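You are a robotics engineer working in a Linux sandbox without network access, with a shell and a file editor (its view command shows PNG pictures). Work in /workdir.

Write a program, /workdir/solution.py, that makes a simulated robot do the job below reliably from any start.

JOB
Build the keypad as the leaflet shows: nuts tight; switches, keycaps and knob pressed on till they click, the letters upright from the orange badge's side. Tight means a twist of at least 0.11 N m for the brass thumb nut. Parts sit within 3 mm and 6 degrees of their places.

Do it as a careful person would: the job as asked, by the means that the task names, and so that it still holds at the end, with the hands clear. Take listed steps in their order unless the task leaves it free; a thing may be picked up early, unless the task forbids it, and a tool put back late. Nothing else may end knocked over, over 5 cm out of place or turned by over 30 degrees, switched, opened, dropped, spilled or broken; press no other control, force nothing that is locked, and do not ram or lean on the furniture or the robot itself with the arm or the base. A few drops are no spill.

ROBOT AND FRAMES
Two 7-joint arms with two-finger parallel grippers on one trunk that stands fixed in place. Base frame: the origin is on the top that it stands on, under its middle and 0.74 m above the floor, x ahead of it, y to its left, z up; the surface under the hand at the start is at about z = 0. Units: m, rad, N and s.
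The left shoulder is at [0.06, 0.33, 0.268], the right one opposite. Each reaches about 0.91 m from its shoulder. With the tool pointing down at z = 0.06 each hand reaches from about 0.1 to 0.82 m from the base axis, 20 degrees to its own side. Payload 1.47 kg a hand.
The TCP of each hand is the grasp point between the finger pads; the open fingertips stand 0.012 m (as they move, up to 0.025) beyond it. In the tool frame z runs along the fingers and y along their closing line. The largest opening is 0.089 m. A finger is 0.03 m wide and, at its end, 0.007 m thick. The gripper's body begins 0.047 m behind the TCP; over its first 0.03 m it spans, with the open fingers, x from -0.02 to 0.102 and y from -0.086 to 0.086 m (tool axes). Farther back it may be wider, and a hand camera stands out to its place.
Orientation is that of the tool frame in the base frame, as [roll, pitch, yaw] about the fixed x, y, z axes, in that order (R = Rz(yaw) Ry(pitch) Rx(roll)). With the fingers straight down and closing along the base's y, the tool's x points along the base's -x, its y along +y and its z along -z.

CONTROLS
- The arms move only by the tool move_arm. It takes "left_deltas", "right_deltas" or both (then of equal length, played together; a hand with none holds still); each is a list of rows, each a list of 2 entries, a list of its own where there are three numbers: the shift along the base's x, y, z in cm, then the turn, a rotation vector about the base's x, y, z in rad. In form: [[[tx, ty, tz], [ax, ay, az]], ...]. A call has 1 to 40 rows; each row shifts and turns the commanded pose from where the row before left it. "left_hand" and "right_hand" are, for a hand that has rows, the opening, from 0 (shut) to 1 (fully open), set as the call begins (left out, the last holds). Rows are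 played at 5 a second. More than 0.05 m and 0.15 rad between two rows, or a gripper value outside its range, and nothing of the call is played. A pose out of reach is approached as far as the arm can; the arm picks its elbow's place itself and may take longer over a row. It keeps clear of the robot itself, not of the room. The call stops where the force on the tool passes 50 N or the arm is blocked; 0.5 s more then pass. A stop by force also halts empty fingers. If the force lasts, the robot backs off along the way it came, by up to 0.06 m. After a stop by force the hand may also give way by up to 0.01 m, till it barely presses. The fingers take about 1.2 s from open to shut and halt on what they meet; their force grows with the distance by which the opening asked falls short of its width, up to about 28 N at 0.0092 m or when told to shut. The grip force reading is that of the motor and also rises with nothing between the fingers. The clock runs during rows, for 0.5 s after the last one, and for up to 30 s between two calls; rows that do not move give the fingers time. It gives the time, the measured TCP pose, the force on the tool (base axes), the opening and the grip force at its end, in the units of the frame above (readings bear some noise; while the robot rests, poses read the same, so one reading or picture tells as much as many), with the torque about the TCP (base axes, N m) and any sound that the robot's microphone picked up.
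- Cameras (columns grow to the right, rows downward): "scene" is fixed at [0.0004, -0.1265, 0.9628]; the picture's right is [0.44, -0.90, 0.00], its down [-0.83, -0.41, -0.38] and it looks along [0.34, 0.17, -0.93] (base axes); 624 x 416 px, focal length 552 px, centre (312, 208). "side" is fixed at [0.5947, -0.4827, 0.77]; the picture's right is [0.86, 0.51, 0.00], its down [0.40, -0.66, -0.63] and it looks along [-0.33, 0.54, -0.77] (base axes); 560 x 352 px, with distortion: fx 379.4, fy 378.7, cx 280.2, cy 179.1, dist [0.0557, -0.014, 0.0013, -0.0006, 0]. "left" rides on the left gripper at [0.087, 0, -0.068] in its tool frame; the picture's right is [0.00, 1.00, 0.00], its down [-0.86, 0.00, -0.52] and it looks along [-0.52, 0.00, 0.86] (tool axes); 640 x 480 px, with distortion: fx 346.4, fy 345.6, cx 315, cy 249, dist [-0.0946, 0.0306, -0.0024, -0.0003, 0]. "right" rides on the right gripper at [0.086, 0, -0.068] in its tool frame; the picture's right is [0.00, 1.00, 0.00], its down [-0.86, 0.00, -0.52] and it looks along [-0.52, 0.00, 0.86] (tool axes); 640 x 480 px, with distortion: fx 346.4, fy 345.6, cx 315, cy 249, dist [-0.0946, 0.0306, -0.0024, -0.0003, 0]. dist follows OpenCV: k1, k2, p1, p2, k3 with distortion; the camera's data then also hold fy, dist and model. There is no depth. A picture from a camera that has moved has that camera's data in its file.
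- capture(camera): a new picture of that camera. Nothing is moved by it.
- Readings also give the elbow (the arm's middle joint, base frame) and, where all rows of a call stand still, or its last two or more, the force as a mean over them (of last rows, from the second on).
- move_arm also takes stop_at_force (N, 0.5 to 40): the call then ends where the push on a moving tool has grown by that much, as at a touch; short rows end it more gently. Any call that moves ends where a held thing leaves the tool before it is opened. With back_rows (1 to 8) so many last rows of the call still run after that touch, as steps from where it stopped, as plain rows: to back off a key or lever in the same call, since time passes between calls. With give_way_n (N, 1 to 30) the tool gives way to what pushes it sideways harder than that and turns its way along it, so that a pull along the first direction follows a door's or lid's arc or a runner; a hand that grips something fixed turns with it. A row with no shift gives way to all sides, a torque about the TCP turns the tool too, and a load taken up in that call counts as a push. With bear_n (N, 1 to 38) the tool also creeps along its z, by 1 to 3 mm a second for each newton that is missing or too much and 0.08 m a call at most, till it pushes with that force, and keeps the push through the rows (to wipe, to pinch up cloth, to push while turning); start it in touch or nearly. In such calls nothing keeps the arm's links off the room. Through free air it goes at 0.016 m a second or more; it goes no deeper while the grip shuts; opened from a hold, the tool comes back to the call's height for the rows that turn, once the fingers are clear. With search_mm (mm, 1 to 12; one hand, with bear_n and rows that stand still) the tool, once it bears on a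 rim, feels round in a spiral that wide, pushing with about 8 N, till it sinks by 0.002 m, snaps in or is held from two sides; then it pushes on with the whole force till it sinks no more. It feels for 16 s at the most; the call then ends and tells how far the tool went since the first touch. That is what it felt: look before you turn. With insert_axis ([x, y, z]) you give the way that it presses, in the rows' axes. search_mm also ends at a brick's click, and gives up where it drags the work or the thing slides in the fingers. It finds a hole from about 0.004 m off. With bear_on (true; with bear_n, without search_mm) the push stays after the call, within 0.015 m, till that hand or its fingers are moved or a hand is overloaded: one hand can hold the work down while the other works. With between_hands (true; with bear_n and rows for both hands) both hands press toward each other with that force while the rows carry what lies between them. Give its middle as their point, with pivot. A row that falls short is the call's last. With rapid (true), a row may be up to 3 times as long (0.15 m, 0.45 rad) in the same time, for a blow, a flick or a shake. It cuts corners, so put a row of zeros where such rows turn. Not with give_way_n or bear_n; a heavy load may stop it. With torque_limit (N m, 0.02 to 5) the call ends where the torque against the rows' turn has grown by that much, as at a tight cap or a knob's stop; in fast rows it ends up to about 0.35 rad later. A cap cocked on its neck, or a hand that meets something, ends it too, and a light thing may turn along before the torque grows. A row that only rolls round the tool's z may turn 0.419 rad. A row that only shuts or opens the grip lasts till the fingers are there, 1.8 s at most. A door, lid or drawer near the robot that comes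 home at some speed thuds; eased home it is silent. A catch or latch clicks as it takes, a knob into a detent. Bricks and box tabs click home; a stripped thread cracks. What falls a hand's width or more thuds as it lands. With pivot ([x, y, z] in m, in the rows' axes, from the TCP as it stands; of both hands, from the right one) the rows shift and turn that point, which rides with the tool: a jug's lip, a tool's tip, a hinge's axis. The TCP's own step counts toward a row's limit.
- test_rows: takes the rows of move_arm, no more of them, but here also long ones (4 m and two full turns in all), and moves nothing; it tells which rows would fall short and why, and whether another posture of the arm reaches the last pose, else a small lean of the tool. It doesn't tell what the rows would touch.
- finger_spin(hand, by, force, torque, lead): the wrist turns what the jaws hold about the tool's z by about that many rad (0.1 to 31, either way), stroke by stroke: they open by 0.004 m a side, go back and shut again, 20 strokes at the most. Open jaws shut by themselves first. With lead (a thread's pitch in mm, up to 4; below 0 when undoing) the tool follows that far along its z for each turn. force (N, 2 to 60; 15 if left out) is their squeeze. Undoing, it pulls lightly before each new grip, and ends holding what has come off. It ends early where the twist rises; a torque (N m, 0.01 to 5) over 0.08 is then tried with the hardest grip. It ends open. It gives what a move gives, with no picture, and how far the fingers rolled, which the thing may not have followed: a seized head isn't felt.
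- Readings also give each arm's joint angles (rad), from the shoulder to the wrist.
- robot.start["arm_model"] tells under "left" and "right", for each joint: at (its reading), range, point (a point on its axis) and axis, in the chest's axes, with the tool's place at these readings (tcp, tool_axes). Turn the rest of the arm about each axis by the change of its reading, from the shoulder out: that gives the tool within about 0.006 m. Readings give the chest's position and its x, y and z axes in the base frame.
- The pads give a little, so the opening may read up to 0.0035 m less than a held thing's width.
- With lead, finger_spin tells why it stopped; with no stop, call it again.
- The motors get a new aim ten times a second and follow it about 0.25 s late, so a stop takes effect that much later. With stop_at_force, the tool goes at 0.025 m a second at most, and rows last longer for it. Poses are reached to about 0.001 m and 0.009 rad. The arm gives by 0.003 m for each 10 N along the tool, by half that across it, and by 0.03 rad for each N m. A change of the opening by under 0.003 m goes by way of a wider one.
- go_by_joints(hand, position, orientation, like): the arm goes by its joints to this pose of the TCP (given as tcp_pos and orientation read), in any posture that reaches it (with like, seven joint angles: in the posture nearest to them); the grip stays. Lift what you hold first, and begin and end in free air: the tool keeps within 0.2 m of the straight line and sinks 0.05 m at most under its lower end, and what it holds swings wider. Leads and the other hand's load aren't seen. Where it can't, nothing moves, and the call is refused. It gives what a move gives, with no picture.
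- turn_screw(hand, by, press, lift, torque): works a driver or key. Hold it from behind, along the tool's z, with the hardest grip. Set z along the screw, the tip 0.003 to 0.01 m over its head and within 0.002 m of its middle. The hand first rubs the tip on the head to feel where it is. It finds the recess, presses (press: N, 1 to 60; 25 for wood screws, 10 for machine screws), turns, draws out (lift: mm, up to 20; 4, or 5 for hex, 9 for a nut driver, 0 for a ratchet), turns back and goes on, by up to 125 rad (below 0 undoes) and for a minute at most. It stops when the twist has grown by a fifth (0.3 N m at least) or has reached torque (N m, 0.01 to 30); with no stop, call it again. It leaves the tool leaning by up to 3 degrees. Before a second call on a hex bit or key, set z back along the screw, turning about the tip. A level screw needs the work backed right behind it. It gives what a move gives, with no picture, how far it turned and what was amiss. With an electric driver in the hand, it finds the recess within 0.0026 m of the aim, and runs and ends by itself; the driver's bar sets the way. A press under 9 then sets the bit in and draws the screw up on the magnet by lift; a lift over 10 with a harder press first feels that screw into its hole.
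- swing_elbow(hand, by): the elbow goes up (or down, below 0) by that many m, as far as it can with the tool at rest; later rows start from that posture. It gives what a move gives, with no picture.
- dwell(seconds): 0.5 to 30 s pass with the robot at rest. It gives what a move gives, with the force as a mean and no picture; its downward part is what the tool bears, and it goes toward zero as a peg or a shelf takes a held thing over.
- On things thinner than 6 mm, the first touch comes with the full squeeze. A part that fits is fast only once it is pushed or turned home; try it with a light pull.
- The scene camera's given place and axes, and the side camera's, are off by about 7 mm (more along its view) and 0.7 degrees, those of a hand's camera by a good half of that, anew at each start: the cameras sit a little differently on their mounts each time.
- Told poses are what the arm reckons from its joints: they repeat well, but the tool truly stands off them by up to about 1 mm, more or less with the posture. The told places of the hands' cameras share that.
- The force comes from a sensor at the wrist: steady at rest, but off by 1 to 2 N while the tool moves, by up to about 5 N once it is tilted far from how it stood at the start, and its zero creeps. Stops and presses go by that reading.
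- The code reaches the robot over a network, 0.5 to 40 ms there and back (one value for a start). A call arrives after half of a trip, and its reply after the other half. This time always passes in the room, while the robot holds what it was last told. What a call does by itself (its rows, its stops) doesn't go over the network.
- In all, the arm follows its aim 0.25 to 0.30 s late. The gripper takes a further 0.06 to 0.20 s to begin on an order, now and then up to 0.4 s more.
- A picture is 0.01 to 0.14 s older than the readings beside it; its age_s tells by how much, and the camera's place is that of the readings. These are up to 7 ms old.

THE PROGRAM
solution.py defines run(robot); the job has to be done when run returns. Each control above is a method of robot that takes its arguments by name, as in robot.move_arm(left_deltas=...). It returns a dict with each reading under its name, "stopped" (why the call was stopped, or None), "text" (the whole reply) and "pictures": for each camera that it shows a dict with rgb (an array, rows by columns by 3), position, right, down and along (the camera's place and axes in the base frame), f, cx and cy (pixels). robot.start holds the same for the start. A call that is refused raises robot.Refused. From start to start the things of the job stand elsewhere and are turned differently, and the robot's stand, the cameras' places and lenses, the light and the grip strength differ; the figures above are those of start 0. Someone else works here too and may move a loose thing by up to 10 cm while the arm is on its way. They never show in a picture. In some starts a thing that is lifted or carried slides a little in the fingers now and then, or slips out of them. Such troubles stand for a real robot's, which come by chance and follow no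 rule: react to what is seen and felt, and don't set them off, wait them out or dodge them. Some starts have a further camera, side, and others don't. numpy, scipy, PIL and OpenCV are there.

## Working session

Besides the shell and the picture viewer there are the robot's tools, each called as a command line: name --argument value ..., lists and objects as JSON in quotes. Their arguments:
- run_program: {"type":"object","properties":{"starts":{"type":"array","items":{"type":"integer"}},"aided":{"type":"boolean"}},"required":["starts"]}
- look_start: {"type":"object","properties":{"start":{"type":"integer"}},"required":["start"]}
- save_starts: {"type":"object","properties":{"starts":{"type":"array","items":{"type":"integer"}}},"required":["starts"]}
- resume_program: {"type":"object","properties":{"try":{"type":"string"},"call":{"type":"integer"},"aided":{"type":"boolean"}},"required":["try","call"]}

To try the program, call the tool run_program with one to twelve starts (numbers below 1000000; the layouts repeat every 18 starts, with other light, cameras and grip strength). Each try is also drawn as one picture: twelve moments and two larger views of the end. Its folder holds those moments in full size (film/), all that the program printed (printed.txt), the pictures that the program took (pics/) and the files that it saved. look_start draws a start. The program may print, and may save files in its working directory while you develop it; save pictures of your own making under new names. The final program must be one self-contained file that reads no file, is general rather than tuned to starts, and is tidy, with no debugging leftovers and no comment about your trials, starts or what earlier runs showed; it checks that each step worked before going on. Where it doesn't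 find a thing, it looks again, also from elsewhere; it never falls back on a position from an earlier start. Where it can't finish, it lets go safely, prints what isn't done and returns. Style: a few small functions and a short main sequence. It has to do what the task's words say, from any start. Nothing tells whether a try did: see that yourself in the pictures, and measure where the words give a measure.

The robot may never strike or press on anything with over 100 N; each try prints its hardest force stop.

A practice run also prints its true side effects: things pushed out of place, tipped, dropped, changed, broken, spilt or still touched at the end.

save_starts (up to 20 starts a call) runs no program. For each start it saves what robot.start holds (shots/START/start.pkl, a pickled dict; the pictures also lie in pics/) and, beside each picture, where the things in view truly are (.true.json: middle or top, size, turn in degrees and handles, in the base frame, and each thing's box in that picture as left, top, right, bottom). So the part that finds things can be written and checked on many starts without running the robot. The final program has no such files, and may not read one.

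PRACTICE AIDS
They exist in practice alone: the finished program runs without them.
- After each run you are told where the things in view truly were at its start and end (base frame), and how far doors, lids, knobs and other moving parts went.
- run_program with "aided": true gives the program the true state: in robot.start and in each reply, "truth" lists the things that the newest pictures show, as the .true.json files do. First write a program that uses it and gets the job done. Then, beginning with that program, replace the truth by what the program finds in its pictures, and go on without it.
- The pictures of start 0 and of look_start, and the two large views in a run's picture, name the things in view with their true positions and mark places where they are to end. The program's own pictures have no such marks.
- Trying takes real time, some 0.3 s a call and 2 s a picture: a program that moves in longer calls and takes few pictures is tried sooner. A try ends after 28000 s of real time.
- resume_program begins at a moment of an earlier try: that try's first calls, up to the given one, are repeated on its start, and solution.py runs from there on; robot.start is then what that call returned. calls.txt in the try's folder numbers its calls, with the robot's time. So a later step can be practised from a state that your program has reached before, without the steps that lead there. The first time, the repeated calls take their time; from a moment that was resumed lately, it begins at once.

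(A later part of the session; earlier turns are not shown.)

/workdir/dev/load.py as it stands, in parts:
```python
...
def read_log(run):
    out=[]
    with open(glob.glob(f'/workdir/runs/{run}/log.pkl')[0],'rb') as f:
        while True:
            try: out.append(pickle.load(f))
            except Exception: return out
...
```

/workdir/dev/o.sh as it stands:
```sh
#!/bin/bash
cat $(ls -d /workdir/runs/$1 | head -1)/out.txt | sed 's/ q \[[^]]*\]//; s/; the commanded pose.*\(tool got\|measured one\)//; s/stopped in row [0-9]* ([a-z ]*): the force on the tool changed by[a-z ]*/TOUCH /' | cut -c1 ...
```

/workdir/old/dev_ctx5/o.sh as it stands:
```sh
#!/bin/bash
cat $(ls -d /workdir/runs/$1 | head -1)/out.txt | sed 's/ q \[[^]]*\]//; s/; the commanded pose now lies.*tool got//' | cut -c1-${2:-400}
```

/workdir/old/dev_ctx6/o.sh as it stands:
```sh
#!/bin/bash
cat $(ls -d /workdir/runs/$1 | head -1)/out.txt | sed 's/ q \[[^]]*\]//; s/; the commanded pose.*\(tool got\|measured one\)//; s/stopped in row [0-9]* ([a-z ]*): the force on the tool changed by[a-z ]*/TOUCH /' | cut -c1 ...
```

```bash
cd /workdir; cat dev/p7_job.py dev/spy.py dev/nonut.py dev/load.py
```

```text
# ------------------------------------------------------------------ fastening; 'gap' is the part's height over its seat

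def lay_on(hand, gap):
    """Lowers a strip over the studs. Tells whether it went down."""
    hand.advance(gap() - release_height(hand.hold, hand.width), force=4, step=2 * MM)
    return gap() < release_height(hand.hold, hand.width) + 2.5 * MM


def screw_on(hand, gap):
    """Spins a nut down its stud and tightens it with the hardest grip. Tells whether it is tight."""
    hand.advance(gap() + 1 * MM, force=4)
    if gap() > 8 * MM:
        return False
    for _ in range(4):
        hand.reply = hand.robot.finger_spin(hand=hand.side, by=25, force=15, torque=0.15, lead=0.8)
        hand.aim = hand.tool
        if hand.reply['stopped']:
            break
    if 'twist' in (hand.reply['stopped'] or ''):
        zero, twists = hand.read('ft_torque')[2], [0]
        hand.grip(0)
        while len(twists) < 8 and max(twists) < 0.16:
            hand.line(hand.aim @ about(Z, 0.1))
            twists.append(hand.read('ft_torque')[2] - zero)
        if max(twists) > 0.125:
            return True
    hand.release()
    raise Trouble('the nut did not come tight')


def press_on(hand, gap):
    """Presses a switch, a keycap or the knob on till it clicks. Tells whether it is fast."""
    hand.advance(gap() + 2 * MM, force=3)
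    if not hand.clicked:
        hand.line(*[hand.aim] * 3, bear_n=12, search_mm=4)
    if not hand.clicked:
        hand.advance(8 * MM, force=16, step=0.5 * MM)
    return hand.clicked or (gap() < 2 * MM and not hand.advance(-8 * MM, force=5))


# ------------------------------------------------------------------ the job

# The leaflet's steps: the part, its place on the base, and the height of its underside over the base's.
STEPS = ([('foam', (0, 0), 11.7), ('circuit', (0, 0), 14.7), ('plate', (0, 0), 16.3)] + [('nut', at, 21.3) for at in STUDS]
         + [('switch', at, 16.9) for at in KEYS] + [(cap, at, 29.3) for cap, at in zip(CAPS, KEYS)] + [('knob', SHAFT, 25.3)])

# Where the left hand stands to look over the table (x, y, yaw); the right hand mirrors it.
LOOKOUTS = [(0.3, 0.09, 0), (0.3, 0.3, 20 * DEG), (0.28, 0.36, np.pi), (0.23, 0.1, np.pi)]

# How far a fit may stray from what is known: of a thing that lies still, and of one that may slide in the fingers.
LYING, HELD = [2 * MM, 2 * MM, 0.15 * MM, 0.003, 0.003, 0.05], [0.15 * MM, 1 * MM, 2 * MM, 0.01, 0.02, 0.02]


def apart(shape, A, B):
    """How far two poses of a part are apart along its length, as a vector for each end."""
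    ends = shape.middle + np.outer([-1, 1], X) * (shape.half[0] - shape.half[1])
    return apply(A, ends) - apply(B, ends)


class Bench:
    """The two hands at work, and what they know of the room."""

    def __init__(self, robot):
        self.room, self.random = Room(), np.random.default_rng(0)
        self.hands = left, right = [Hand(robot, side, self.room) for side in ('left', 'right')]
        left.other, right.other = right, left
        self.surveyed, self.checked, self.setbacks = False, False, 0

    def noise(self, count):
        """Random costs that grow with the setbacks, so that what went wrong is tried in another way."""
        return self.random.random(count) * 0.3 * min(self.setbacks, 5)

    def survey(self):
        """Looks over the whole table, each time from slightly other places after a setback."""
        views = []
        for hand in sorted(self.hands, key=lambda hand: hand.parked):
            for x, y, yaw in LOOKOUTS:
                shift = (self.noise(2) - self.noise(2)) * 0.04
                turn = np.array([0, -1, 1, -2, 2]) * 15 * DEG
                hand.go(hand_pose([x + shift[0], (y + shift[1]) * hand.sign, 0.27], yaw * hand.sign + turn), np.abs(turn) + self.noise(5))
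                if hand.mount is MOUNT:
                    hand.calibrate()
                views.append(hand.look())
        map_table(views, self.room)
        self.surveyed, self.checked = True, False

    def inspect(self, part):
        """Finds exactly how the part and its small neighbours lie, from two close pictures."""
        def effort(hand):
            reach = norm((part.centre - hand.arm.points[0])[:2])
            return reach + (reach < 0.21) + 0.1 * hand.parked + self.noise(1)[0] / 2
        hand, views = min(self.hands, key=effort), []
        for _ in range(2):
            views.append(hand.look_at(part.centre, 0.2 if part.kind in LONG else 0.13, [view.eye for view in views], self.noise))
        near = [other for other in self.room.all(*SMALL) if other is not part and norm(other.centre - part.centre) < 50 * MM]
        for thing in [part, *near]:
            for view in views:
                view.explain(self.room.but(thing))
            T, share = locate(views, thing, [base for base in self.room.all('base') if base is not thing])
            if share > 0.5:
                thing.pose = T
            elif thing is part:
                self.room.mistakes.append(Thing(part.kind, part.pose))
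                self.surveyed = False
                raise Trouble(f'the {part.kind} is not where it was seen')

    def follow(self, hand, part):
        """Looks whether the part still lies as it did, and gives the slight motion that corrects its pose."""
        blockers = [base for base in self.room.all('base') if base is not part]
        slack = np.r_[np.abs(part.pose[:3, :3].T) @ LYING[:3], LYING[3:]]
        T, share = fit_edges([hand.look()], part.shape, part.pose, slack, blockers)
        if share < 0.35 or norm(apart(part.shape, T, part.pose), axis=1).max() > 3 * MM:
            raise Trouble(f'the {part.kind} no longer lies as it did')
        motion, part.pose = T @ inv(part.pose), T
        return motion

    def grasp(self, part, grasps):
        """Shuts a hand on the part with the best of the grasps. Gives that hand, or None if none can be done."""
        tools, holds, widths, openings, costs = grasps
        noise, options = self.noise(len(tools)), []
        for hand, own in zip(self.hands, costs):
            own = own + noise + 0.4 * hand.parked + 0.1 * norm(turn_between(hand.aim, tools), axis=1)
            options += [(cost, i, hand) for cost, i in hand.options(tools, openings, own)]
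        for _, i, hand in sorted(options, key=lambda option: option[0]):
            if hand.travel(hover(tools[i])):
                self.close_on(hand, part, tools[i], holds[i], widths[i], openings[i])
                return hand
        return None

    def close_on(self, hand, part, T, hold, width, opening):
        """Takes hold of the part from the hover pose, watching it all the way."""
        T = self.follow(hand, part) @ T
        hand.line(backed(T), step=6 * MM, opening=opening)
        hand.advance(20 * MM, force=4, step=4 * MM)
        if norm(hand.tool[:3, 3] - T[:3, 3]) > 2.5 * MM:
            raise Trouble(f'the fingers met something on their way to the {part.kind}')
        T = self.follow(hand, part) @ T
        hand.hold = along(X, apply(inv(hand.tool), T[:3, 3])[0]) @ along(Z, apply(inv(hand.tool), T[:3, 3])[2]) @ hold
        hand.grip(width - (3 if part.kind == 'foam' else 12) * MM)
        if not -4 * MM < hand.width - width < 2 * MM:
            hand.grip(opening)
            raise Trouble(f'the fingers did not get hold of the {part.kind}')
        hand.load = part
        self.room.things.remove(part)

    def set_down(self, hand):
        """Sets the load down where there is room."""
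        tools, costs = resting_places(hand)
        T = tools[hand.approach(tools, hand.width + PLAY, costs + self.noise(len(tools)))]
        hand.line(backed(T))
        hand.advance(22 * MM, force=3, step=2 * MM)
        if hand.tool[2, 3] > T[2, 3] + 7 * MM:
            raise Trouble(f'the {hand.load.kind} met something on its way down')
        hand.release()

    def shift(self, part):
        """Moves the part to a free spot, more upright; or else the neighbour that keeps the fingers from it."""
        hand = self.grasp(part, shifting_grasps(self.hands, part))
        if not hand:
            for part in sorted(set(self.room.all(*SMALL)) - {part}, key=lambda other: norm(other.centre - part.centre))[:1]:
                self.inspect(part)
                hand = self.grasp(part, shifting_grasps(self.hands, part))
        if not hand:
            raise Trouble(f'the {part.kind} cannot be taken hold of')
        hand.withdraw()
        self.set_down(hand)

    def workable(self):
        """Whether the base lies firm, and a hand can turn all round over each stud."""
        base, hold = self.room.keypad.pose, upright_holds('nut')[0][0]
        feet = apply(base, grid([-70, 70], [-20, 20], [0]) * MM)
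        rounds = [base @ pose(np.r_[at, 30] * MM) @ spins('nut') @ inv(hold) for at in STUDS]
        return ((np.abs(feet[:, 2] - self.room.ground(feet)) < 3.5 * MM).all()
                and all(any(np.isfinite(hand.crowding(tools, 26 * MM)).sum() > 10 for hand in self.hands) for tools in rounds))

    def get_ready(self):
        """Empties the hands, and makes sure of where things are and that the base lies well."""
        for hand in self.hands:
            if not hand.can_pass(hand.read('joint angles')[None], hand.tool[None])[0]:
                hand.withdraw()
            if hand.load:
                self.set_down(hand)
            if hand.width < OPEN - 5 * MM:
                hand.grip(OPEN)
        if not self.surveyed or not self.room.all('base'):
            self.survey()
        if not self.checked:
            self.inspect(self.room.keypad)
            self.checked = self.workable()
            if not self.checked:
                self.shift(self.room.keypad)
        return self.checked

    def bring(self, hand, seat):
        """Carries the load to just over its seat, by sight of both."""
        part, keypad = hand.load, self.room.keypad
        seats = along(Z, release_height(hand.hold, hand.width)) @ seat @ spins(part.kind)
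        seat = seats[hand.approach(keypad.pose @ seats @ inv(hand.hold), hand.width + PLAY, self.noise(len(seats)))]
        views, above = [], hand.aim
        for aside in (-50 * MM, 50 * MM) if part.kind in STRIPS else (0,):
            if aside:
                hand.line(along(keypad.pose[:3, 1], aside) @ above)
            view = hand.look()
            held, share = fit_edges([view], part.shape, hand.tool @ hand.hold, HELD, radii=(9, 6, 4, 3, 2, 2))
            view.fingers.append(Thing(part.kind, held))
            views.append(view)
        slip = inv(hand.tool @ hand.hold) @ held
        if share < 0.35 or norm(slip[:3, 3]) > 3 * MM or tilt(slip) > 4 * DEG:
            raise Trouble(f'the {part.kind} has slipped in the fingers')
        hand.hold = hand.hold @ slip
        T, share = fit_edges(views, keypad.shape, keypad.pose, LYING, radii=(9, 6, 4, 3, 2, 2))
        if share < 0.4 or norm(apart(keypad.shape, T, keypad.pose), axis=1).max() > 4 * MM:
            self.checked = False
            raise Trouble('the base no longer lies as it did')
        keypad.pose = T
        hand.line(hover(T @ seat @ inv(hand.hold)))
        hand.settle(T @ seat @ along(Z, (18 if part.kind in STRIPS else 10) * MM) @ inv(hand.hold), part.shape.half[0])

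    def fasten(self, hand, seat):
        """Brings the load to its seat, makes it fast there and lets go."""
        part, keypad = hand.load, self.room.keypad

        def place():
            return (inv(keypad.pose @ seat) @ hand.tool @ hand.hold)[:3, 3]
        method = lay_on if part.kind in STRIPS else screw_on if part.kind == 'nut' else press_on
        for attempt in range(3):
            if attempt or part.kind in STRIPS or norm(place()[:2]) > 2 * MM:
                hand.withdraw()
                self.bring(hand, seat)
            if method(hand, lambda: place()[2]):
                return hand.release()
        raise Trouble(f'the {part.kind} does not go into its place')

    def confirm(self, hand, part, seat):
        """Looks whether the part sits in its place; from then on it counts as a piece of the keypad."""
        keypad = self.room.keypad
        place = keypad.pose @ seat
        hand.grip(OPEN)
        part.pose, share = fit_edges([hand.look()], part.shape, place, [0.5 * MM, 0.5 * MM, 2 * MM, 0.02, 0.03, 0.03], [keypad])
        if share < 0.4 or norm(apart(part.shape, part.pose, place), axis=1).max() > 2 * MM:
            self.inspect(part)
            if norm(apart(part.shape, part.pose, place), axis=1).max() > 2.5 * MM:
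                raise Trouble(f'the {part.kind} does not sit in its place')
        keypad.shape = keypad.shape.joined(part.shape, seat)
        self.room.things.remove(part)
        self.room.fitted.append(part.kind)

    def work_on(self, kind, seat):
        """Fits a part of this kind, or first moves what has to be moved for that. Tells whether it is fitted."""
        keypad, parts = self.room.keypad, self.room.all(kind)
        if not parts:
            self.surveyed = False
            raise Trouble(f'no {kind} is to be seen')
        litter = [part for part in self.room.all(*SMALL) if part.kind != kind
                  and (np.abs(apply(inv(keypad.pose), part.centre)) < keypad.shape.half + 14 * MM)[:2].all()]
        part = min(litter or parts, key=lambda part: norm(part.centre - apply(keypad.pose, seat[:3, 3])) + 0.1 * self.noise(1)[0])
        self.inspect(part)
        fit = part.kind == kind and (kind in STRIPS or tilt(part.pose) < 8 * DEG)
        hand = fit and self.grasp(part, seating_grasps(self.hands, part, keypad.pose @ seat))
        if not hand:
            self.shift(part)
            return False
        self.fasten(hand, seat)
        self.confirm(hand, part, seat)
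        return True

    def install(self, kind, seat):
        """Keeps at one step of the leaflet till it is done."""
        self.setbacks = 0
        for _ in range(20):
            try:
                if self.get_ready() and self.work_on(kind, seat):
                    return
            except Trouble as trouble:
                print(f'Trying again: {trouble}.')
                self.setbacks += 1
        raise Trouble(f'the {kind} could not be fitted')

    def stand_clear(self):
        """Lets go of anything still held, on what lies under it, and parks the hands."""
        for hand in sorted(self.hands, key=lambda hand: hand.parked):
            if hand.load:
                hand.line(along(Z, -hand.aim[2, 3]) @ hand.aim, step=5 * MM, stop_at_force=3)
                hand.release()
            try:
                hand.park()
            except Trouble:
                hand.parked = True


def run(robot):
    bench = Bench(robot)
    bench.stand_clear()
    try:
        for kind, at, height in STEPS:
            bench.install(kind, pose(np.r_[at, height] * MM))
        print('The keypad is built.')
    except Trouble as trouble:
        print(f'Stopped: {trouble}. Not done:', ', '.join(step[0] for step in STEPS[len(bench.room.fitted):]))
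    bench.stand_clear()


import pickle, sys, time, traceback
np.set_printoptions(precision=1, suppress=True, linewidth=200)
KIND={'keypad base':'base','foam strip':'foam','keypad circuit board':'circuit','switch plate':'plate','brass thumb nut':'nut','key switch':'switch','volume knob':'knob',**{c+' keycap':c for c in CAPS}}
def ps(T): return f'{T[:3,3]*1e3} yaw {np.degrees(np.arctan2(T[1,0],T[0,0])):.1f} tilt {tilt(T)/DEG:.1f}'
class Spy:
    def __init__(s, robot):
        s.r, s.start, s.Refused, s.n, s.truth, s.t0 = robot, robot.start, robot.Refused, 0, [], time.time()
        sys.stdout = open('out.txt', 'w', buffering=1); s.file = open('log.pkl', 'wb'); s.pics = 0
    def __getattr__(s, name):
        def call(**kw):
            s.n += 1
            h = kw.get('hand') or kw.get('camera') or ('left' if 'left_deltas' in kw else 'right')
            brief = ' '.join(f'{k[-5:]}={round(v, 3) if isinstance(v, float) else v}' for k, v in kw.items() if k not in ('hand', 'camera', 'position', 'orientation', 'like') and 'deltas' not in k)
            try: r = getattr(s.r, name)(**kw)
            except s.Refused as e:
                print(f'    #{s.n} {name} {h[0]} REFUSED', np.array(kw.get('position', [0]))*1e3, np.array(kw.get('like',[0])).round(2).tolist(), str(e)[:150]); raise
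            if r.get('truth'): s.truth = r['truth']
            if name == 'capture': s.last_pic = r['pictures'][h]; return r
            extra = [l[:110] for l in r['text'].split('\n') if not l.startswith(('left_', 'right_', 'chest', 'time', 'stopped', 'left joints', 'right joints'))]
            T = pose(r[h + '_tcp_pos'], Rotation.from_euler('xyz', r[h + '_orientation']).as_rotvec())
            print(f'    #{s.n} {name[:2]} {h[0]} {T[:3,3]*1e3} y{np.degrees(np.arctan2(T[1,1],T[0,1]))-90:.0f} l{np.degrees(np.arcsin(T[2,0])):.0f} {brief} F{np.array(r[h+"_force"])} Tz {r[h+"_ft_torque"][2]} w {r[h+"_width"]*1e3:.1f}',
                  f'q {np.array(r[h+"_joint angles"]).round(2).tolist()} t {r["time_s"]:.0f}/{time.time()-s.t0:.0f}/{time.process_time():.0f}', (r['stopped'] or '')[:75], extra or '')
            return r
        return call
SPY = {}
def versus(kind, shape, T):
    c = apply(T, SHAPES[kind].middle); C = [t for t in SPY['r'].truth if KIND.get(t['name']) == kind]
    if not C: return ''
    t = min(C, key=lambda t: norm(t['centre'] - c))
    dy = (np.degrees(np.arctan2(T[1, 0], T[0, 0])) - t['yaw'] + 180) % 360 - 180
    dy = 0 if kind in ('nut', 'knob') else (dy + 45) % 90 - 45 if kind == 'switch' else dy
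    return f'ERR {(c - t["centre"]) * 1e3} dy {dy:.1f} true tilt {t["tilt"]}'
def kind_of(shape): return next((k for k, v in SHAPES.items() if v is shape), 'base')
_look = Hand.look
def look(self):
    v = _look(self); s = self.robot; p = dict(s.last_pic); p['rgb'] = cv2.imencode('.png', p['rgb'])[1]; s.pics += 1; v.number = s.pics - 1
    pickle.dump(dict(pic=p, cam=self.side, tool=self.tool, mount=self.mount, width=self.width, truth=s.truth, call=s.n, tag=sys._getframe(1).f_code.co_name,
                     things=[(t.kind, t.pose) for t in self.room.things], fitted=list(self.room.fitted), load=self.load and (self.load.kind, self.hold)), s.file); s.file.flush()
    return v
Hand.look = look
_fit = fit_edges
def fit_edges(views, shape, T0, *a, **k):
    T, share = _fit(views, shape, T0, *a, **k); who = sys._getframe(1).f_code.co_name
    if who in ('follow', 'bring', 'confirm'):
        d = inv(T0) @ T
        print(f'  {who} {kind_of(shape)} pic {views[-1].number} share {share:.2f} moved {d[:3,3]*1e3} {np.degrees(turn_between(np.eye(4), d))}', versus(kind_of(shape), shape, T))
    return T, share
_locate = locate
def locate(views, part, *a):
    T, share = _locate(views, part, *a)
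    if sys._getframe(1).f_code.co_name == 'inspect':
        print(f'  inspect {part.kind} pic {views[-1].number} share {share:.2f} col {colour_score(views, part.shape, T[None], 250)[0]:.2f} {ps(T)}', versus(part.kind, part.shape, T))
    return T, share
def announce(cls, name, tell):
    f = getattr(cls, name)
    def g(self, *a, **k):
        print(tell(self, *a)); return f(self, *a, **k)
    setattr(cls, name, g)
announce(Bench, 'install', lambda b, kind, seat: f'== STEP {kind} call {SPY["r"].n} t {time.time()-SPY["r"].t0:.0f}')
announce(Bench, 'shift', lambda b, part: f' SHIFT {part.kind} {ps(part.pose)}')
announce(Bench, 'close_on', lambda b, hand, part, T, hold, w, o: f' GRASP {part.kind} {hand.side} hold {hold[:3,3]*1e3} w {w*1e3:.0f}')
_map = map_table
def map_table(views, room):
    _map(views, room); print(' SURVEY', ' '.join(f'{p.kind}({p.centre[0]*1e3:.0f},{p.centre[1]*1e3:.0f})' for p in room.all(*KIT)))
def watch(f):
    def g(hand, gap):
        g0 = gap(); ok = f(hand, gap); print(f' FASTEN {f.__name__} gap {g0*1e3:.1f} -> {gap()*1e3:.1f} {ok}'); return ok
    return g
lay_on, press_on, screw_on = watch(lay_on), watch(press_on), watch(screw_on)
_run = run
def run(robot):
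    SPY['r'] = Spy(robot)
    try: _run(SPY['r'])
    except Exception: traceback.print_exc(file=sys.stdout)
    import resource; print('END calls', SPY['r'].n, 't', round(time.time() - SPY['r'].t0), 'cpu', round(time.process_time()), 'MB', resource.getrusage(0).ru_maxrss // 1024)


STEPS = [s for s in STEPS if s[0] != 'nut']
import sys, pickle, glob, time, json, os
for f in sorted(glob.glob('/workdir/dev/p[0-9]_*.py')): exec(compile(open(f).read(),f,'exec'))
np.set_printoptions(precision=3, suppress=True, linewidth=200)
def told_cam(p): return with_axes(p['position'],[p['right'],p['down'],p['along']])
def told_tool(r,h): return pose(r[h+'_tcp_pos'],Rotation.from_euler('xyz',r[h+'_orientation']).as_rotvec())
def overlay(v,items,box=None,k=3,step=1.5*MM):
    """items: (shape,T)"""
    uv=np.vstack([v.edge_points(s,T)[1] for s,T in items]+[np.zeros((0,2))])
    if box is None: box=(0,0,640,480)
    elif np.isscalar(box): c=(uv.max(0)+uv.min(0))/2 if len(uv) else np.array([320,240]); box=(c[0]-box,c[1]-box,c[0]+box,c[1]+box)
    x0,y0=int(box[0]),int(box[1]); w,h=int(round(box[2]-box[0])),int(round(box[3]-box[1]))
    im=cv2.warpAffine(v.rgb[:,:,::-1].astype(np.uint8),np.array([[k,0,-k*x0+(k-1)/2],[0,k,-k*y0+(k-1)/2]],float),(k*w,k*h),flags=cv2.INTER_CUBIC)
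    for u in uv: cv2.circle(im,tuple(np.round((k*(u-[x0,y0])+(k-1)/2)*16).astype(int)),12,(255,0,255),-1,cv2.LINE_AA,4)
    return im
def sheet(ims,cols,path='/workdir/tmp/a.png'):
    h=max(i.shape[0] for i in ims); w=max(i.shape[1] for i in ims)
    out=np.zeros((-(-len(ims)//cols)*h,cols*w,3),np.uint8)
    for n,i in enumerate(ims): out[n//cols*h:n//cols*h+i.shape[0],n%cols*w:n%cols*w+i.shape[1]]=i
    cv2.imwrite(path,out)
def text(im,s,y=12):
    im=np.ascontiguousarray(im); cv2.putText(im,s,(2,y),0,0.42,(0,0,0),3); cv2.putText(im,s,(2,y),0,0.42,(255,255,255),1); return im
def read_log(run):
    out=[]
    with open(glob.glob(f'/workdir/runs/{run}/log.pkl')[0],'rb') as f:
        while True:
            try: out.append(pickle.load(f))
            except Exception: return out
def view_of(l):
    p=dict(l['pic']); p['rgb']=cv2.imdecode(p['rgb'],1); return View(p,l['tool'],l['mount'],l['width'])
def ps(T): return f'{(T[:3,3]*1e3).round(1)} {np.degrees(Rotation.from_matrix(T[:3,:3]).as_euler("xyz")).round(1)}'
def rectify(v,F,a,b,k=2.0,ticks=20,gamma=0.7):
    """plane x-y of frame F; a,b ranges in mm; a runs right, b runs up"""
    A=np.arange(a[0],a[1],1/k); B=np.arange(b[1],b[0],-1/k)
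    P=np.stack([*np.meshgrid(A,B),np.zeros((len(B),len(A)))],-1)*MM
    uv=v.project(apply(F,P)).astype(np.float32)
    im=cv2.remap(np.uint8(255*(v.rgb[:,:,::-1]/255)**gamma),uv,None,cv2.INTER_CUBIC)
    if ticks:
        o=im.copy()
        for x in range(-1000,1000,ticks):
            if a[0]<=x<a[1]: cv2.line(o,(int((x-a[0])*k),0),(int((x-a[0])*k),len(B)),(255,0,255),1); cv2.putText(im,str(x),(int((x-a[0])*k)+1,10),0,0.3,(0,0,255)); cv2.putText(o,str(x),(int((x-a[0])*k)+1,10),0,0.3,(0,0,255))
            if b[0]<=x<b[1]: cv2.line(o,(0,int((b[1]-x)*k)),(len(A),int((b[1]-x)*k)),(255,0,255),1); cv2.putText(im,str(x),(1,int((b[1]-x)*k)-1),0,0.3,(0,0,255)); cv2.putText(o,str(x),(1,int((b[1]-x)*k)-1),0,0.3,(0,0,255))
        im=cv2.addWeighted(im,0.7,o,0.3,0)
    return im
```

```bash
cd /workdir; dev/o.sh 019_start4 260 | awk '/== STEP switch/{n++} n>=1' | head -105
```

```text
== STEP switch call 109 t 227
    #110 go l [305.3 211.6  66.8] y-240 l-0  F[-0.1  0.4  0.1] Tz 0.01 w 88.8 t 150/229/16  
    #112 go l [343.3 191.8  66.7] y0 l-0  F[-0.4  0.3 -0.2] Tz 0.01 w 88.8 t 154/234/16  
  inspect switch pic 32 share 0.90 col 0.69 [318.5 191.4   8.2] yaw 54.7 tilt 0.0 ERR [-0.5  0.4  0.1] dy -0.3 true tilt 0
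    #114 go l [319.2 191.5  88.2] y-35 l0  F[-0.1  0.3  0.1] Tz 0.0 w 88.8 t 162/245/17  
 GRASP switch left hold [-0.  -0.  29.8] w 14
  follow switch pic 33 share 0.82 moved [-0.  -0.1 -0. ] [-0.   0.   0.2] ERR [-0.4  0.3  0.1] dy -0.1 true tilt 0
    #116 mo l [318.8 191.8  58.3] y-35 l0 _hand=0.242 F[-0.1  0.1  0.2] Tz 0.01 w 20.8 t 164/248/17  
    #117 mo l [318.1 191.5  38.4] y-35 l0 force=4 F[-0.4 -0.1  0. ] Tz 0.01 w 20.8 t 166/250/17  
  follow switch pic 34 share 0.85 moved [ 0.1 -0.   0. ] [ 0.   0.  -0.9] ERR [-0.3  0.4  0.1] dy -1.0 true tilt 0
    #119 mo l [318.1 191.5  38.4] y-35 l0 _hand=0.028 F[-0.4  0.2 -0.1] Tz 0.01 w 14.5 t 167/254/17  
    #120 mo l [318.4 191.2  88.8] y-35 l0 force=18 F[-0.7  0.4  0.1] Tz 0.01 w 14.5 t 170/258/17  
    #121 go l [314.6  58.6 105. ] y0 l1  F[-0.4  0.6  0.2] Tz 0.01 w 14.5 t 177/269/17  
  bring switch pic 35 share 0.86 moved [-0.   0.   0.2] [ 0.1 -0.3  0.1] ERR [ 0.   0.6 -0.1] dy 0.3 true tilt 1
  bring base pic 35 share 0.85 moved [-0.5 -0.5 -0.4] [ 0.1  0.2 -0.1] ERR [-0.7  0.8 -0.6] dy -0.1 true tilt 0
    #123 mo l [314.4  58.5 105. ] y-0 l0  F[-0.7  0.5  0. ] Tz 0.0 w 14.5 t 178/272/18  
    #124 mo l [313.7  58.8  65.1] y-0 l-0  F[-0.1  0.3  0.2] Tz 0.02 w 14.5 t 180/276/18  
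    #125 mo l [313.7  58.8  55.3] y-0 l-0 force=3 F[-0.4  0.2 -0.5] Tz 0.02 w 14.5 t 183/284/18 TOUCH ['heard: snap']
 FASTEN press_on gap 10.0 -> 0.2 True
    #126 mo l [313.7  58.7  55.4] y-0 l-0 _hand=0.242 F[-0.4  0.2 -0.1] Tz 0.02 w 21.1 t 184/286/18  
    #127 mo l [313.6  59.  105.9] y-0 l-0 force=18 F[-0.5  0.  -0.4] Tz 0.01 w 21.5 t 187/289/18  
    #128 mo l [313.5  58.9 105.7] y-0 l-0 _hand=1.0 F[-0.2  0.3 -0.3] Tz 0.01 w 88.8 t 188/291/18  
  confirm switch pic 36 share 0.80 moved [-0.1 -0.2 -0.1] [ 0.6 -0.1  0.1] ERR [ 0.2 -0.1 -0. ] dy -0.0 true tilt 0
== STEP switch call 129 t 292
    #130 go l [200.5 126.5  59.9] y0 l-0  F[-0.1  0.4 -0.4] Tz 0.01 w 88.8 t 190/294/18  
    #132 go l [154.6 138.   60.2] y-210 l-0  F[ 0.1  0.3 -0.4] Tz 0.01 w 88.8 t 194/299/18  
  inspect switch pic 38 share 0.90 col 0.76 [175.8 126.3   0.1] yaw 18.8 tilt 0.1 ERR [-0.2  0.3 -0. ] dy -0.2 true tilt 0
    #134 go l [175.9 125.9  79.7] y-251 l0  F[-0.5 -0.1 -0.4] Tz 0.01 w 88.8 t 196/304/19  
 GRASP switch left hold [-0.  -0.  29.8] w 14
  follow switch pic 39 share 0.92 moved [ 0.   0.1 -0. ] [-0.   0.   0.1] ERR [-0.2  0.4 -0. ] dy -0.1 true tilt 0
    #136 mo l [175.5 126.5  50.1] y-251 l-0 _hand=0.242 F[-0.1  0.4 -0.2] Tz 0.01 w 22.1 t 198/307/19  
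    #137 mo l [175.9 126.2  30.2] y-251 l-0 force=4 F[-0.4  0.  -0.2] Tz 0.01 w 22.1 t 200/310/19  
  follow switch pic 40 share 0.76 moved [0.1 0.3 0. ] [-0.   0.   0.6] ERR [-0.2  0.7 -0. ] dy 0.5 true tilt 0
    #139 mo l [175.9 126.2  30.2] y-251 l-0 _hand=0.028 F[-0.4 -0.2  0.1] Tz 0.01 w 14.5 t 201/313/19  
    #140 mo l [175.7 126.8  79.9] y-251 l-0 force=18 F[-0.3  0.1  0. ] Tz 0.01 w 14.5 t 204/317/19  
    #141 go l [315.8  37.1 105.2] y90 l-0  F[-0.5  0.1 -0.2] Tz 0.0 w 14.5 t 205/320/19  
  bring switch pic 41 share 0.77 moved [-0.  0.  0.] [-0.  -0.4 -0.2] ERR [-0.2  0.8  0. ] dy -0.4 true tilt 0
  bring base pic 41 share 0.82 moved [ 0.2  0.1 -0.1] [ 0.1 -0.2  0.2] ERR [-0.7  0.6 -0.7] dy 0.1 true tilt 0
    #143 mo l [314.3  36.8 104.5] y-270 l-1  F[-0.1  0.6 -0.3] Tz 0.01 w 14.5 t 206/323/19  
    #144 mo l [313.7  36.7  64.6] y-270 l-1  F[0.1 0.2 0.2] Tz 0.01 w 14.5 t 208/326/19  
    #145 mo l [314.7  36.8  64.7] y-269 l-0  F[-0.1  0.4 -0.4] Tz 0.01 w 14.5 t 210/328/19  
    #146 mo l [314.4  36.6  65.3] y90 l-1  F[-0.2  0.  -0.2] Tz 0.01 w 14.5 t 211/331/19  
    #147 mo l [314.6  36.6  58.2] y90 l-1 force=3 F[ 0.1  0.6 -0.2] Tz 0.02 w 14.5 t 214/338/19 TOUCH 
    #148 mo l [314.8  36.1  55.3] y90 l-1 ear_n=12 ch_mm=4 F[-0.2  0.6  0.2] Tz 0.04 w 14.5 t 216/349/19 stopped in row 3 (left hand): it sank and bears again, or is held from two  ['the left tool went since the first touch: [-0.0001, 0.0004, -0.0015]', 'heard
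 FASTEN press_on gap 10.4 -> 0.4 True
    #149 mo l [314.8  36.   55.3] y90 l-1 _hand=0.242 F[-0.2  0.3  0.2] Tz 0.01 w 21.5 t 217/352/19  
    #150 mo l [315.1  36.  105.8] y90 l-1 force=18 F[-0.1  0.2 -0.4] Tz 0.01 w 21.5 t 220/354/19  
    #151 mo l [315.1  36.  105.7] y90 l-1 _hand=1.0 F[-0.2  0.1 -0.2] Tz 0.01 w 88.8 t 222/356/19  
  confirm switch pic 42 share 0.83 moved [ 0.2  0.3 -0.2] [-0.1  0.9 -0.4] ERR [-0.4  0.3 -0.4] dy -0.3 true tilt 0
== STEP switch call 152 t 358
    #153 go l [269.6 439.8 269.7] y-180 l0  F[-0.4  0.  -0.4] Tz 0.01 w 88.8 t 224/361/19  
    #154 go r [ 188.8 -127.1   51.3] y90 l0  F[0.6 0.5 0.3] Tz -0.02 w 88.8 t 227/363/19  
    #156 go r [ 207.9 -174.6   50.6] y-30 l0  F[ 0.4  0.  -0.2] Tz -0.01 w 88.8 t 232/371/20  
  inspect switch pic 44 share 0.88 col 0.78 [ 183.9 -157.4   -0.2] yaw 75.6 tilt 0.0 ERR [-0.1 -0.4 -0.3] dy -0.4 true tilt 0
    #158 go r [ 269.7 -440.5  270.1] y-90 l0  F[ 0.5 -0.4  0.1] Tz -0.03 w 88.8 t 236/376/20  
    #159 go l [ 180.5 -156.4   79.3] y-194 l-0  F[-0.5 -0.1  0.1] Tz 0.0 w 88.8 t 238/379/21  
 GRASP switch left hold [ 3.5  0.  29.8] w 14
  follow switch pic 45 share 0.90 moved [1.4 0.  0. ] [ 0.  -0.  -0.3] ERR [ 0.3  0.9 -0.3] dy -0.7 true tilt 0
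    #161 mo l [ 180.7 -155.6   49.5] y-194 l0 _hand=0.242 F[-0.2 -0.1  0. ] Tz 0.02 w 21.5 t 240/382/21  
    #162 mo l [ 180.9 -155.1   31.1] y-194 l0 force=4 F[-0.3  0.3 -0.1] Tz 0.02 w 21.5 t 242/386/21 TOUCH 
  follow switch pic 46 share 0.72 moved [-0.1  0.4  0.1] [0.  0.  0.4] ERR [-0.2  0.9 -0.3] dy -0.2 true tilt 0
    #164 mo l [ 181.  -155.4   31.4] y-194 l0 _hand=0.028 F[-0.3  0.3 -0.1] Tz 0.01 w 14.5 t 243/389/21  
    #165 mo l [ 180.7 -155.    81.7] y-194 l0 force=18 F[-0.5  0.  -0.2] Tz 0.01 w 14.5 t 246/392/21  
    #166 go l [314.6  20.2 105.9] y-270 l-0  F[-0.1  0.6 -0.1] Tz 0.01 w 14.5 t 249/397/21  
  bring switch pic 47 share 0.77 moved [ 0.   0.  -0.1] [ 0.1 -0.   0. ] ERR [-0.4  1.1 -0.6] dy 0.4 true tilt 0
  bring base pic 47 share 0.87 moved [0.7 0.1 0.1] [ 0.   0.  -0.3] ERR [-0.6 -0.1 -0.6] dy -0.2 true tilt 0
    #168 mo l [314.3  19.  105.9] y90 l0  F[-0.1  0.4  0.1] Tz 0.01 w 14.5 t 250/400/21  
    #169 mo l [314.6  18.5  66.2] y90 l0  F[0.  0.1 0. ] Tz 0.02 w 14.5 t 252/403/21  
    #170 mo l [314.8  19.   65.9] y90 l-0  F[-0.2 -0.1  0.1] Tz 0.01 w 14.5 t 254/405/21  
    #171 mo l [314.7  19.1  59.5] y90 l-0 force=3 F[-0.4  0.4 -0.4] Tz 0.01 w 14.5 t 256/410/21 TOUCH 
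    #172 mo l [308.7  21.9  57.2] y-268 l0 ear_n=12 ch_mm=4 F[ 1.4 -4.2  5.5] Tz -0.05 w 14.5 t 273/505/21  ['the left tool went since the first touch: [-0.0063, 0.0029, -0.0009]']
    #173 mo l [308.7  21.9  56.9] y-268 l0 force=16 F[-0.4  0.4  0.8] Tz 0.01 w 14.5 t 277/520/21 TOUCH 
    #174 mo l [308.7  21.2  64.4] y-268 l0 force=5 F[ 0.  -0.2 -1.4] Tz 0.01 w 14.5 t 279/529/21  
 FASTEN press_on gap 9.6 -> 8.1 False
    #175 mo l [308.8  22.2 115. ] y-268 l0 force=18 F[-0.2  0.2 -1.2] Tz 0.01 w 14.5 t 281/535/21  
    #176 go l [315.2  18.7 106.7] y90 l-0  F[-0.4  0.5 -0.6] Tz 0.01 w 14.5 t 282/537/21  
  bring switch pic 48 share 0.81 moved [-0.   0.   0.1] [-0.   0.5 -0.1] ERR [ 0.2  0.6 -0.6] dy -0.2 true tilt 1
  bring base pic 48 share 0.30 moved [-0.6 -1.  -0. ] [ 0.  -0.   0.8] ERR [ 2.4 -1.4 -0.7] dy -2.4 true tilt 0
Trying again: the base no longer lies as it did.
    #178 go l [239.4  -6.3  89.2] y90 l-0  F[ 0.3  0.4 -1.2] Tz 0.01 w 14.5 t 284/541/22  
    #179 mo l [239.6  -6.4  59. ] y90 l-0  F[-0.3  0.8 -1. ] Tz 0.02 w 14.5 t 285/543/22  
    #180 mo l [240.3  -7.   40.5] y90 l-0 force=3 F[-0.2  0.2  0.6] Tz 0.02 w 14.5 t 287/549/22 TOUCH 
    #181 mo l [240.3  -7.   40.4] y90 l-0 _hand=0.242 F[-0.3 -0.1  0.3] Tz 0.01 w 21.5 t 289/552/22  
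    #182 mo l [239.9  -6.3  90.7] y90 l-0 force=18 F[-0.3  0.4  0. ] Tz 0.01 w 21.5 t 291/555/22  
    #183 mo l [240.   -6.4  90.7] y90 l-0 _hand=1.0 F[-0.3  0.4  0. ] Tz 0.01 w 88.8 t 293/556/22  
    #184 go l [321.4  -4.8 136.9] y-210 l0  F[-0.4  0.2 -0.1] Tz 0.0 w 88.8 t 295/557/22  
    #186 go l [307.2  -3.4 136.7] y30 l-0  F[-0.2  0.5  0.1] Tz 0.01 w 88.8 t 298/562/22  
  inspect base pic 50 share 0.59 col -0.36 [304.    2.8   2.2] yaw -87.1 tilt 17.9 ERR [-2.9  1.  -7.1] dy -0.1 true tilt 0
 SHIFT base [304.    2.8   2.2] yaw -87.1 tilt 17.9
    #188 go l [239.6  14.7  67.1] y90 l-0  F[-0.2  0.   0. ] Tz 0.01 w 88.8 t 303/570/25  
    #190 go l [219.  -22.8  67. ] y-150 l0  F[-0.1  0.6  0. ] Tz 0.01 w 88.8 t 306/575/25  
  inspect switch pic 52 share 0.82 col 0.63 [240.2 -10.4   9.7] yaw 89.7 tilt 0.0 ERR [ 0.2  0.6 -0.4] dy -0.3 true tilt 0
    #192 go l [238.8 -10.9  87.7] y-180 l-5  F[-0.1  0.3 -0.1] Tz 0.02 w 88.8 t 309/579/26  
 GRASP switch left hold [ 5.7  0.  27.3] w 14
  follow switch pic 53 share 0.86 moved [-0.4  0.2  0. ] [ 0.  -0.   0.2] ERR [-0.   0.2 -0.4] dy -0.2 true tilt 0
    #194 mo l [238.9 -10.6  57.2] y-180 l-5 _hand=0.242 F[-0.4  0.7  0. ] Tz 0.03 w 22.1 t 310/582/26  
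    #195 mo l [237.7 -11.4  45.4] y-180 l-5 force=4 F[0.  0.8 0.8] Tz 0.03 w 22.1 t 312/585/26 TOUCH 
Trying again: the fingers met something on their way to the switch.
    #196 mo l [239.  -11.   95.5] y-180 l-5 force=18 F[-0.2  0.8  0.1] Tz 0.01 w 22.1 t 314/587/26  
    #197 mo l [238.7 -10.9  95.2] y-180 l-5 _hand=1.0 F[-0.3  0.7 -0.1] Tz 0.02 w 88.8 t 316/589/26  
    #198 go l [310.2  11.3 130.6] y-90 l-0  F[-0.3  0.2  0. ] Tz 0.02 w 88.8 t 319/591/26  
    #200 go l [315.7  -1.3 130. ] y-210 l-0  F[-0.6  0.9  0.1] Tz 0.02 w 88.8 t 322/596/26  
  inspect base pic 55 share 0.69 col -0.44 [310.9   2.5   2.8] yaw -87.2 tilt 0.3 ERR [-0.   0.6 -5.9] dy -0.2 true tilt 0
 SHIFT base [310.9   2.5   2.8] yaw -87.2 tilt 0.3
    #202 go l [214.8 -11.3  67.7] y-180 l0  F[0.  0.7 0. ] Tz 0.02 w 88.8 t 326/603/28  
```

```bash
cd /workdir; ls runs/019_start4; sed -n 168,178p runs/019_start4/calls.txt | cut -c1-400; grep -E '#(125|148|171|172|173|174) ' runs/019_start4/out.txt | cut -c1-700; cat > tmp/x1.py <<'E'
import sys; sys.path.insert(0,'/workdir/dev')
from load import *
L=read_log('019_start4')
for n in (45,46,47,48,49,51,52,53):
    l=L[n]; print(n,l['tag'],l['call'])
    for t in l['truth']:
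        if t['name'] in('key switch','switch plate','keypad base','keypad circuit board'): print('   ',t['name'],np.array(t['centre'])*1e3,t['yaw'],t['tilt'])
E
python3 tmp/x1.py
```

```text
calls.txt
film
film.png
log.pkl
out.txt
pics
printed.txt
solution.py
168 249.8 s move_arm
169 252.1 s move_arm
170 253.5 s move_arm
171 255.8 s move_arm
172 273.0 s move_arm
173 276.6 s move_arm
174 278.8 s move_arm
175 281.3 s move_arm
176 282.2 s go_by_joints
177 282.2 s capture
178 283.6 s go_by_joints
    #125 mo l [313.7  58.8  55.3] y-0 l-0 force=3 F[-0.4  0.2 -0.5] Tz 0.02 w 14.5 q [0.89, 0.02, -0.07, 2.6, -0.01, 0.53, -2.32] t 183/284/18 stopped in row 12 (left hand): the force on the tool changed by as much as  ['heard: snap']
    #148 mo l [314.8  36.1  55.3] y90 l-1 ear_n=12 ch_mm=4 F[-0.2  0.6  0.2] Tz 0.04 w 14.5 q [0.83, 0.07, 0.03, 2.53, -0.02, 0.55, -0.7] t 216/349/19 stopped in row 3 (left hand): it sank and bears again, or is held from two  ['the left tool went since the first touch: [-0.0001, 0.0004, -0.0015]', 'heard: snap']
    #171 mo l [314.7  19.1  59.5] y90 l-0 force=3 F[-0.4  0.4 -0.4] Tz 0.01 w 14.5 q [0.89, 0.09, -0.01, 2.49, 0.0, 0.57, -0.69] t 256/410/21 stopped in row 9 (left hand): the force on the tool changed by as much as w 
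    #172 mo l [308.7  21.9  57.2] y-268 l0 ear_n=12 ch_mm=4 F[ 1.4 -4.2  5.5] Tz -0.05 w 14.5 q [0.88, 0.08, 0.02, 2.52, -0.02, 0.54, -0.62] t 273/505/21  ['the left tool went since the first touch: [-0.0063, 0.0029, -0.0009]']
    #173 mo l [308.7  21.9  56.9] y-268 l0 force=16 F[-0.4  0.4  0.8] Tz 0.01 w 14.5 q [0.88, 0.08, 0.02, 2.52, -0.02, 0.53, -0.62] t 277/520/21 stopped in row 15 (left hand): the force on the tool changed by as much as  
    #174 mo l [308.7  21.2  64.4] y-268 l0 force=5 F[ 0.  -0.2 -1.4] Tz 0.01 w 14.5 q [0.88, 0.06, 0.02, 2.52, -0.02, 0.56, -0.61] t 279/529/21  
45 follow 160
    keypad base [315.   0.  22.] -90.0 0
    keypad circuit board [315.   0.  33.] -90.0 0
    switch plate [315.   0.  27.] -90.0 0
    key switch [315.  58.  33.] -90.0 0
    key switch [ 184. -157.    8.] -104.0 0
    key switch [315.  37.  33.] 0.0 0
    key switch [ 129. -192.    8.] 20.0 0
    key switch [ 148. -233.    8.] -63.0 0
46 follow 163
    keypad base [315.   0.  22.] -90.0 0
    keypad circuit board [315.   0.  33.] -90.0 0
    switch plate [315.   0.  27.] -90.0 0
    key switch [315.  58.  33.] -90.0 0
    key switch [ 184. -157.    8.] -104.0 0
    key switch [315.  37.  33.] 0.0 0
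    key switch [ 129. -192.    8.] 20.0 0
    key switch [ 148. -233.    8.] -63.0 0
47 bring 167
    keypad base [315.   0.  22.] -90.0 0
    keypad circuit board [315.   0.  33.] -90.0 0
    switch plate [315.   0.  27.] -90.0 0
    key switch [315.  58.  33.] -90.0 0
    key switch [315.  16.  83.] -180.0 0
    key switch [315.  37.  33.] 0.0 0
    key switch [ 129. -192.    8.] 20.0 0
    key switch [ 148. -233.    8.] -63.0 0
48 bring 177
    keypad base [311.   2.  22.] -87.0 0
    keypad circuit board [311.   2.  33.] -87.0 0
    switch plate [315.   0.  74.] -90.0 5
    key switch [315.  57.  85.] -90.0 5
    key switch [315.  15.  84.] 180.0 1
    key switch [315.  36.  83.] 1.0 5
    key switch [ 129. -192.    8.] 20.0 0
    key switch [ 148. -233.    8.] -63.0 0
49 look_at 185
    keypad base [311.   2.  22.] -87.0 0
    keypad circuit board [311.   2.  33.] -87.0 0
    switch plate [240. -27.  11.] -90.0 0
    key switch [240.  31.  16.] -90.0 0
    key switch [240. -11.  18.] 180.0 0
    key switch [240.  10.  16.] 0.0 0
    key switch [ 129. -192.    8.] 20.0 0
    key switch [ 148. -233.    8.] -63.0 0
51 look_at 189
    keypad base [311.   2.  22.] -87.0 0
    keypad circuit board [311.   2.  33.] -87.0 0
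    switch plate [240. -27.  11.] -90.0 0
    key switch [240.  31.  16.] -90.0 0
    key switch [240. -11.  18.] 180.0 0
    key switch [240.  10.  16.] 0.0 0
    key switch [ 129. -192.    8.] 20.0 0
    key switch [ 148. -233.    8.] -63.0 0
52 look_at 191
    keypad base [311.   2.  22.] -87.0 0
    keypad circuit board [311.   2.  33.] -87.0 0
    switch plate [240. -27.  11.] -90.0 0
    key switch [240.  31.  16.] -90.0 0
    key switch [240. -11.  18.] 180.0 0
    key switch [240.  10.  16.] 0.0 0
    key switch [ 129. -192.    8.] 20.0 0
    key switch [ 148. -233.    8.] -63.0 0
53 follow 193
    keypad base [311.   2.  22.] -87.0 0
    keypad circuit board [311.   2.  33.] -87.0 0
    switch plate [240. -27.  11.] -90.0 0
    key switch [240.  31.  16.] -90.0 0
    key switch [240. -11.  18.] 180.0 0
    key switch [240.  10.  16.] 0.0 0
    key switch [ 129. -192.    8.] 20.0 0
    key switch [ 148. -233.    8.] -63.0 0
```

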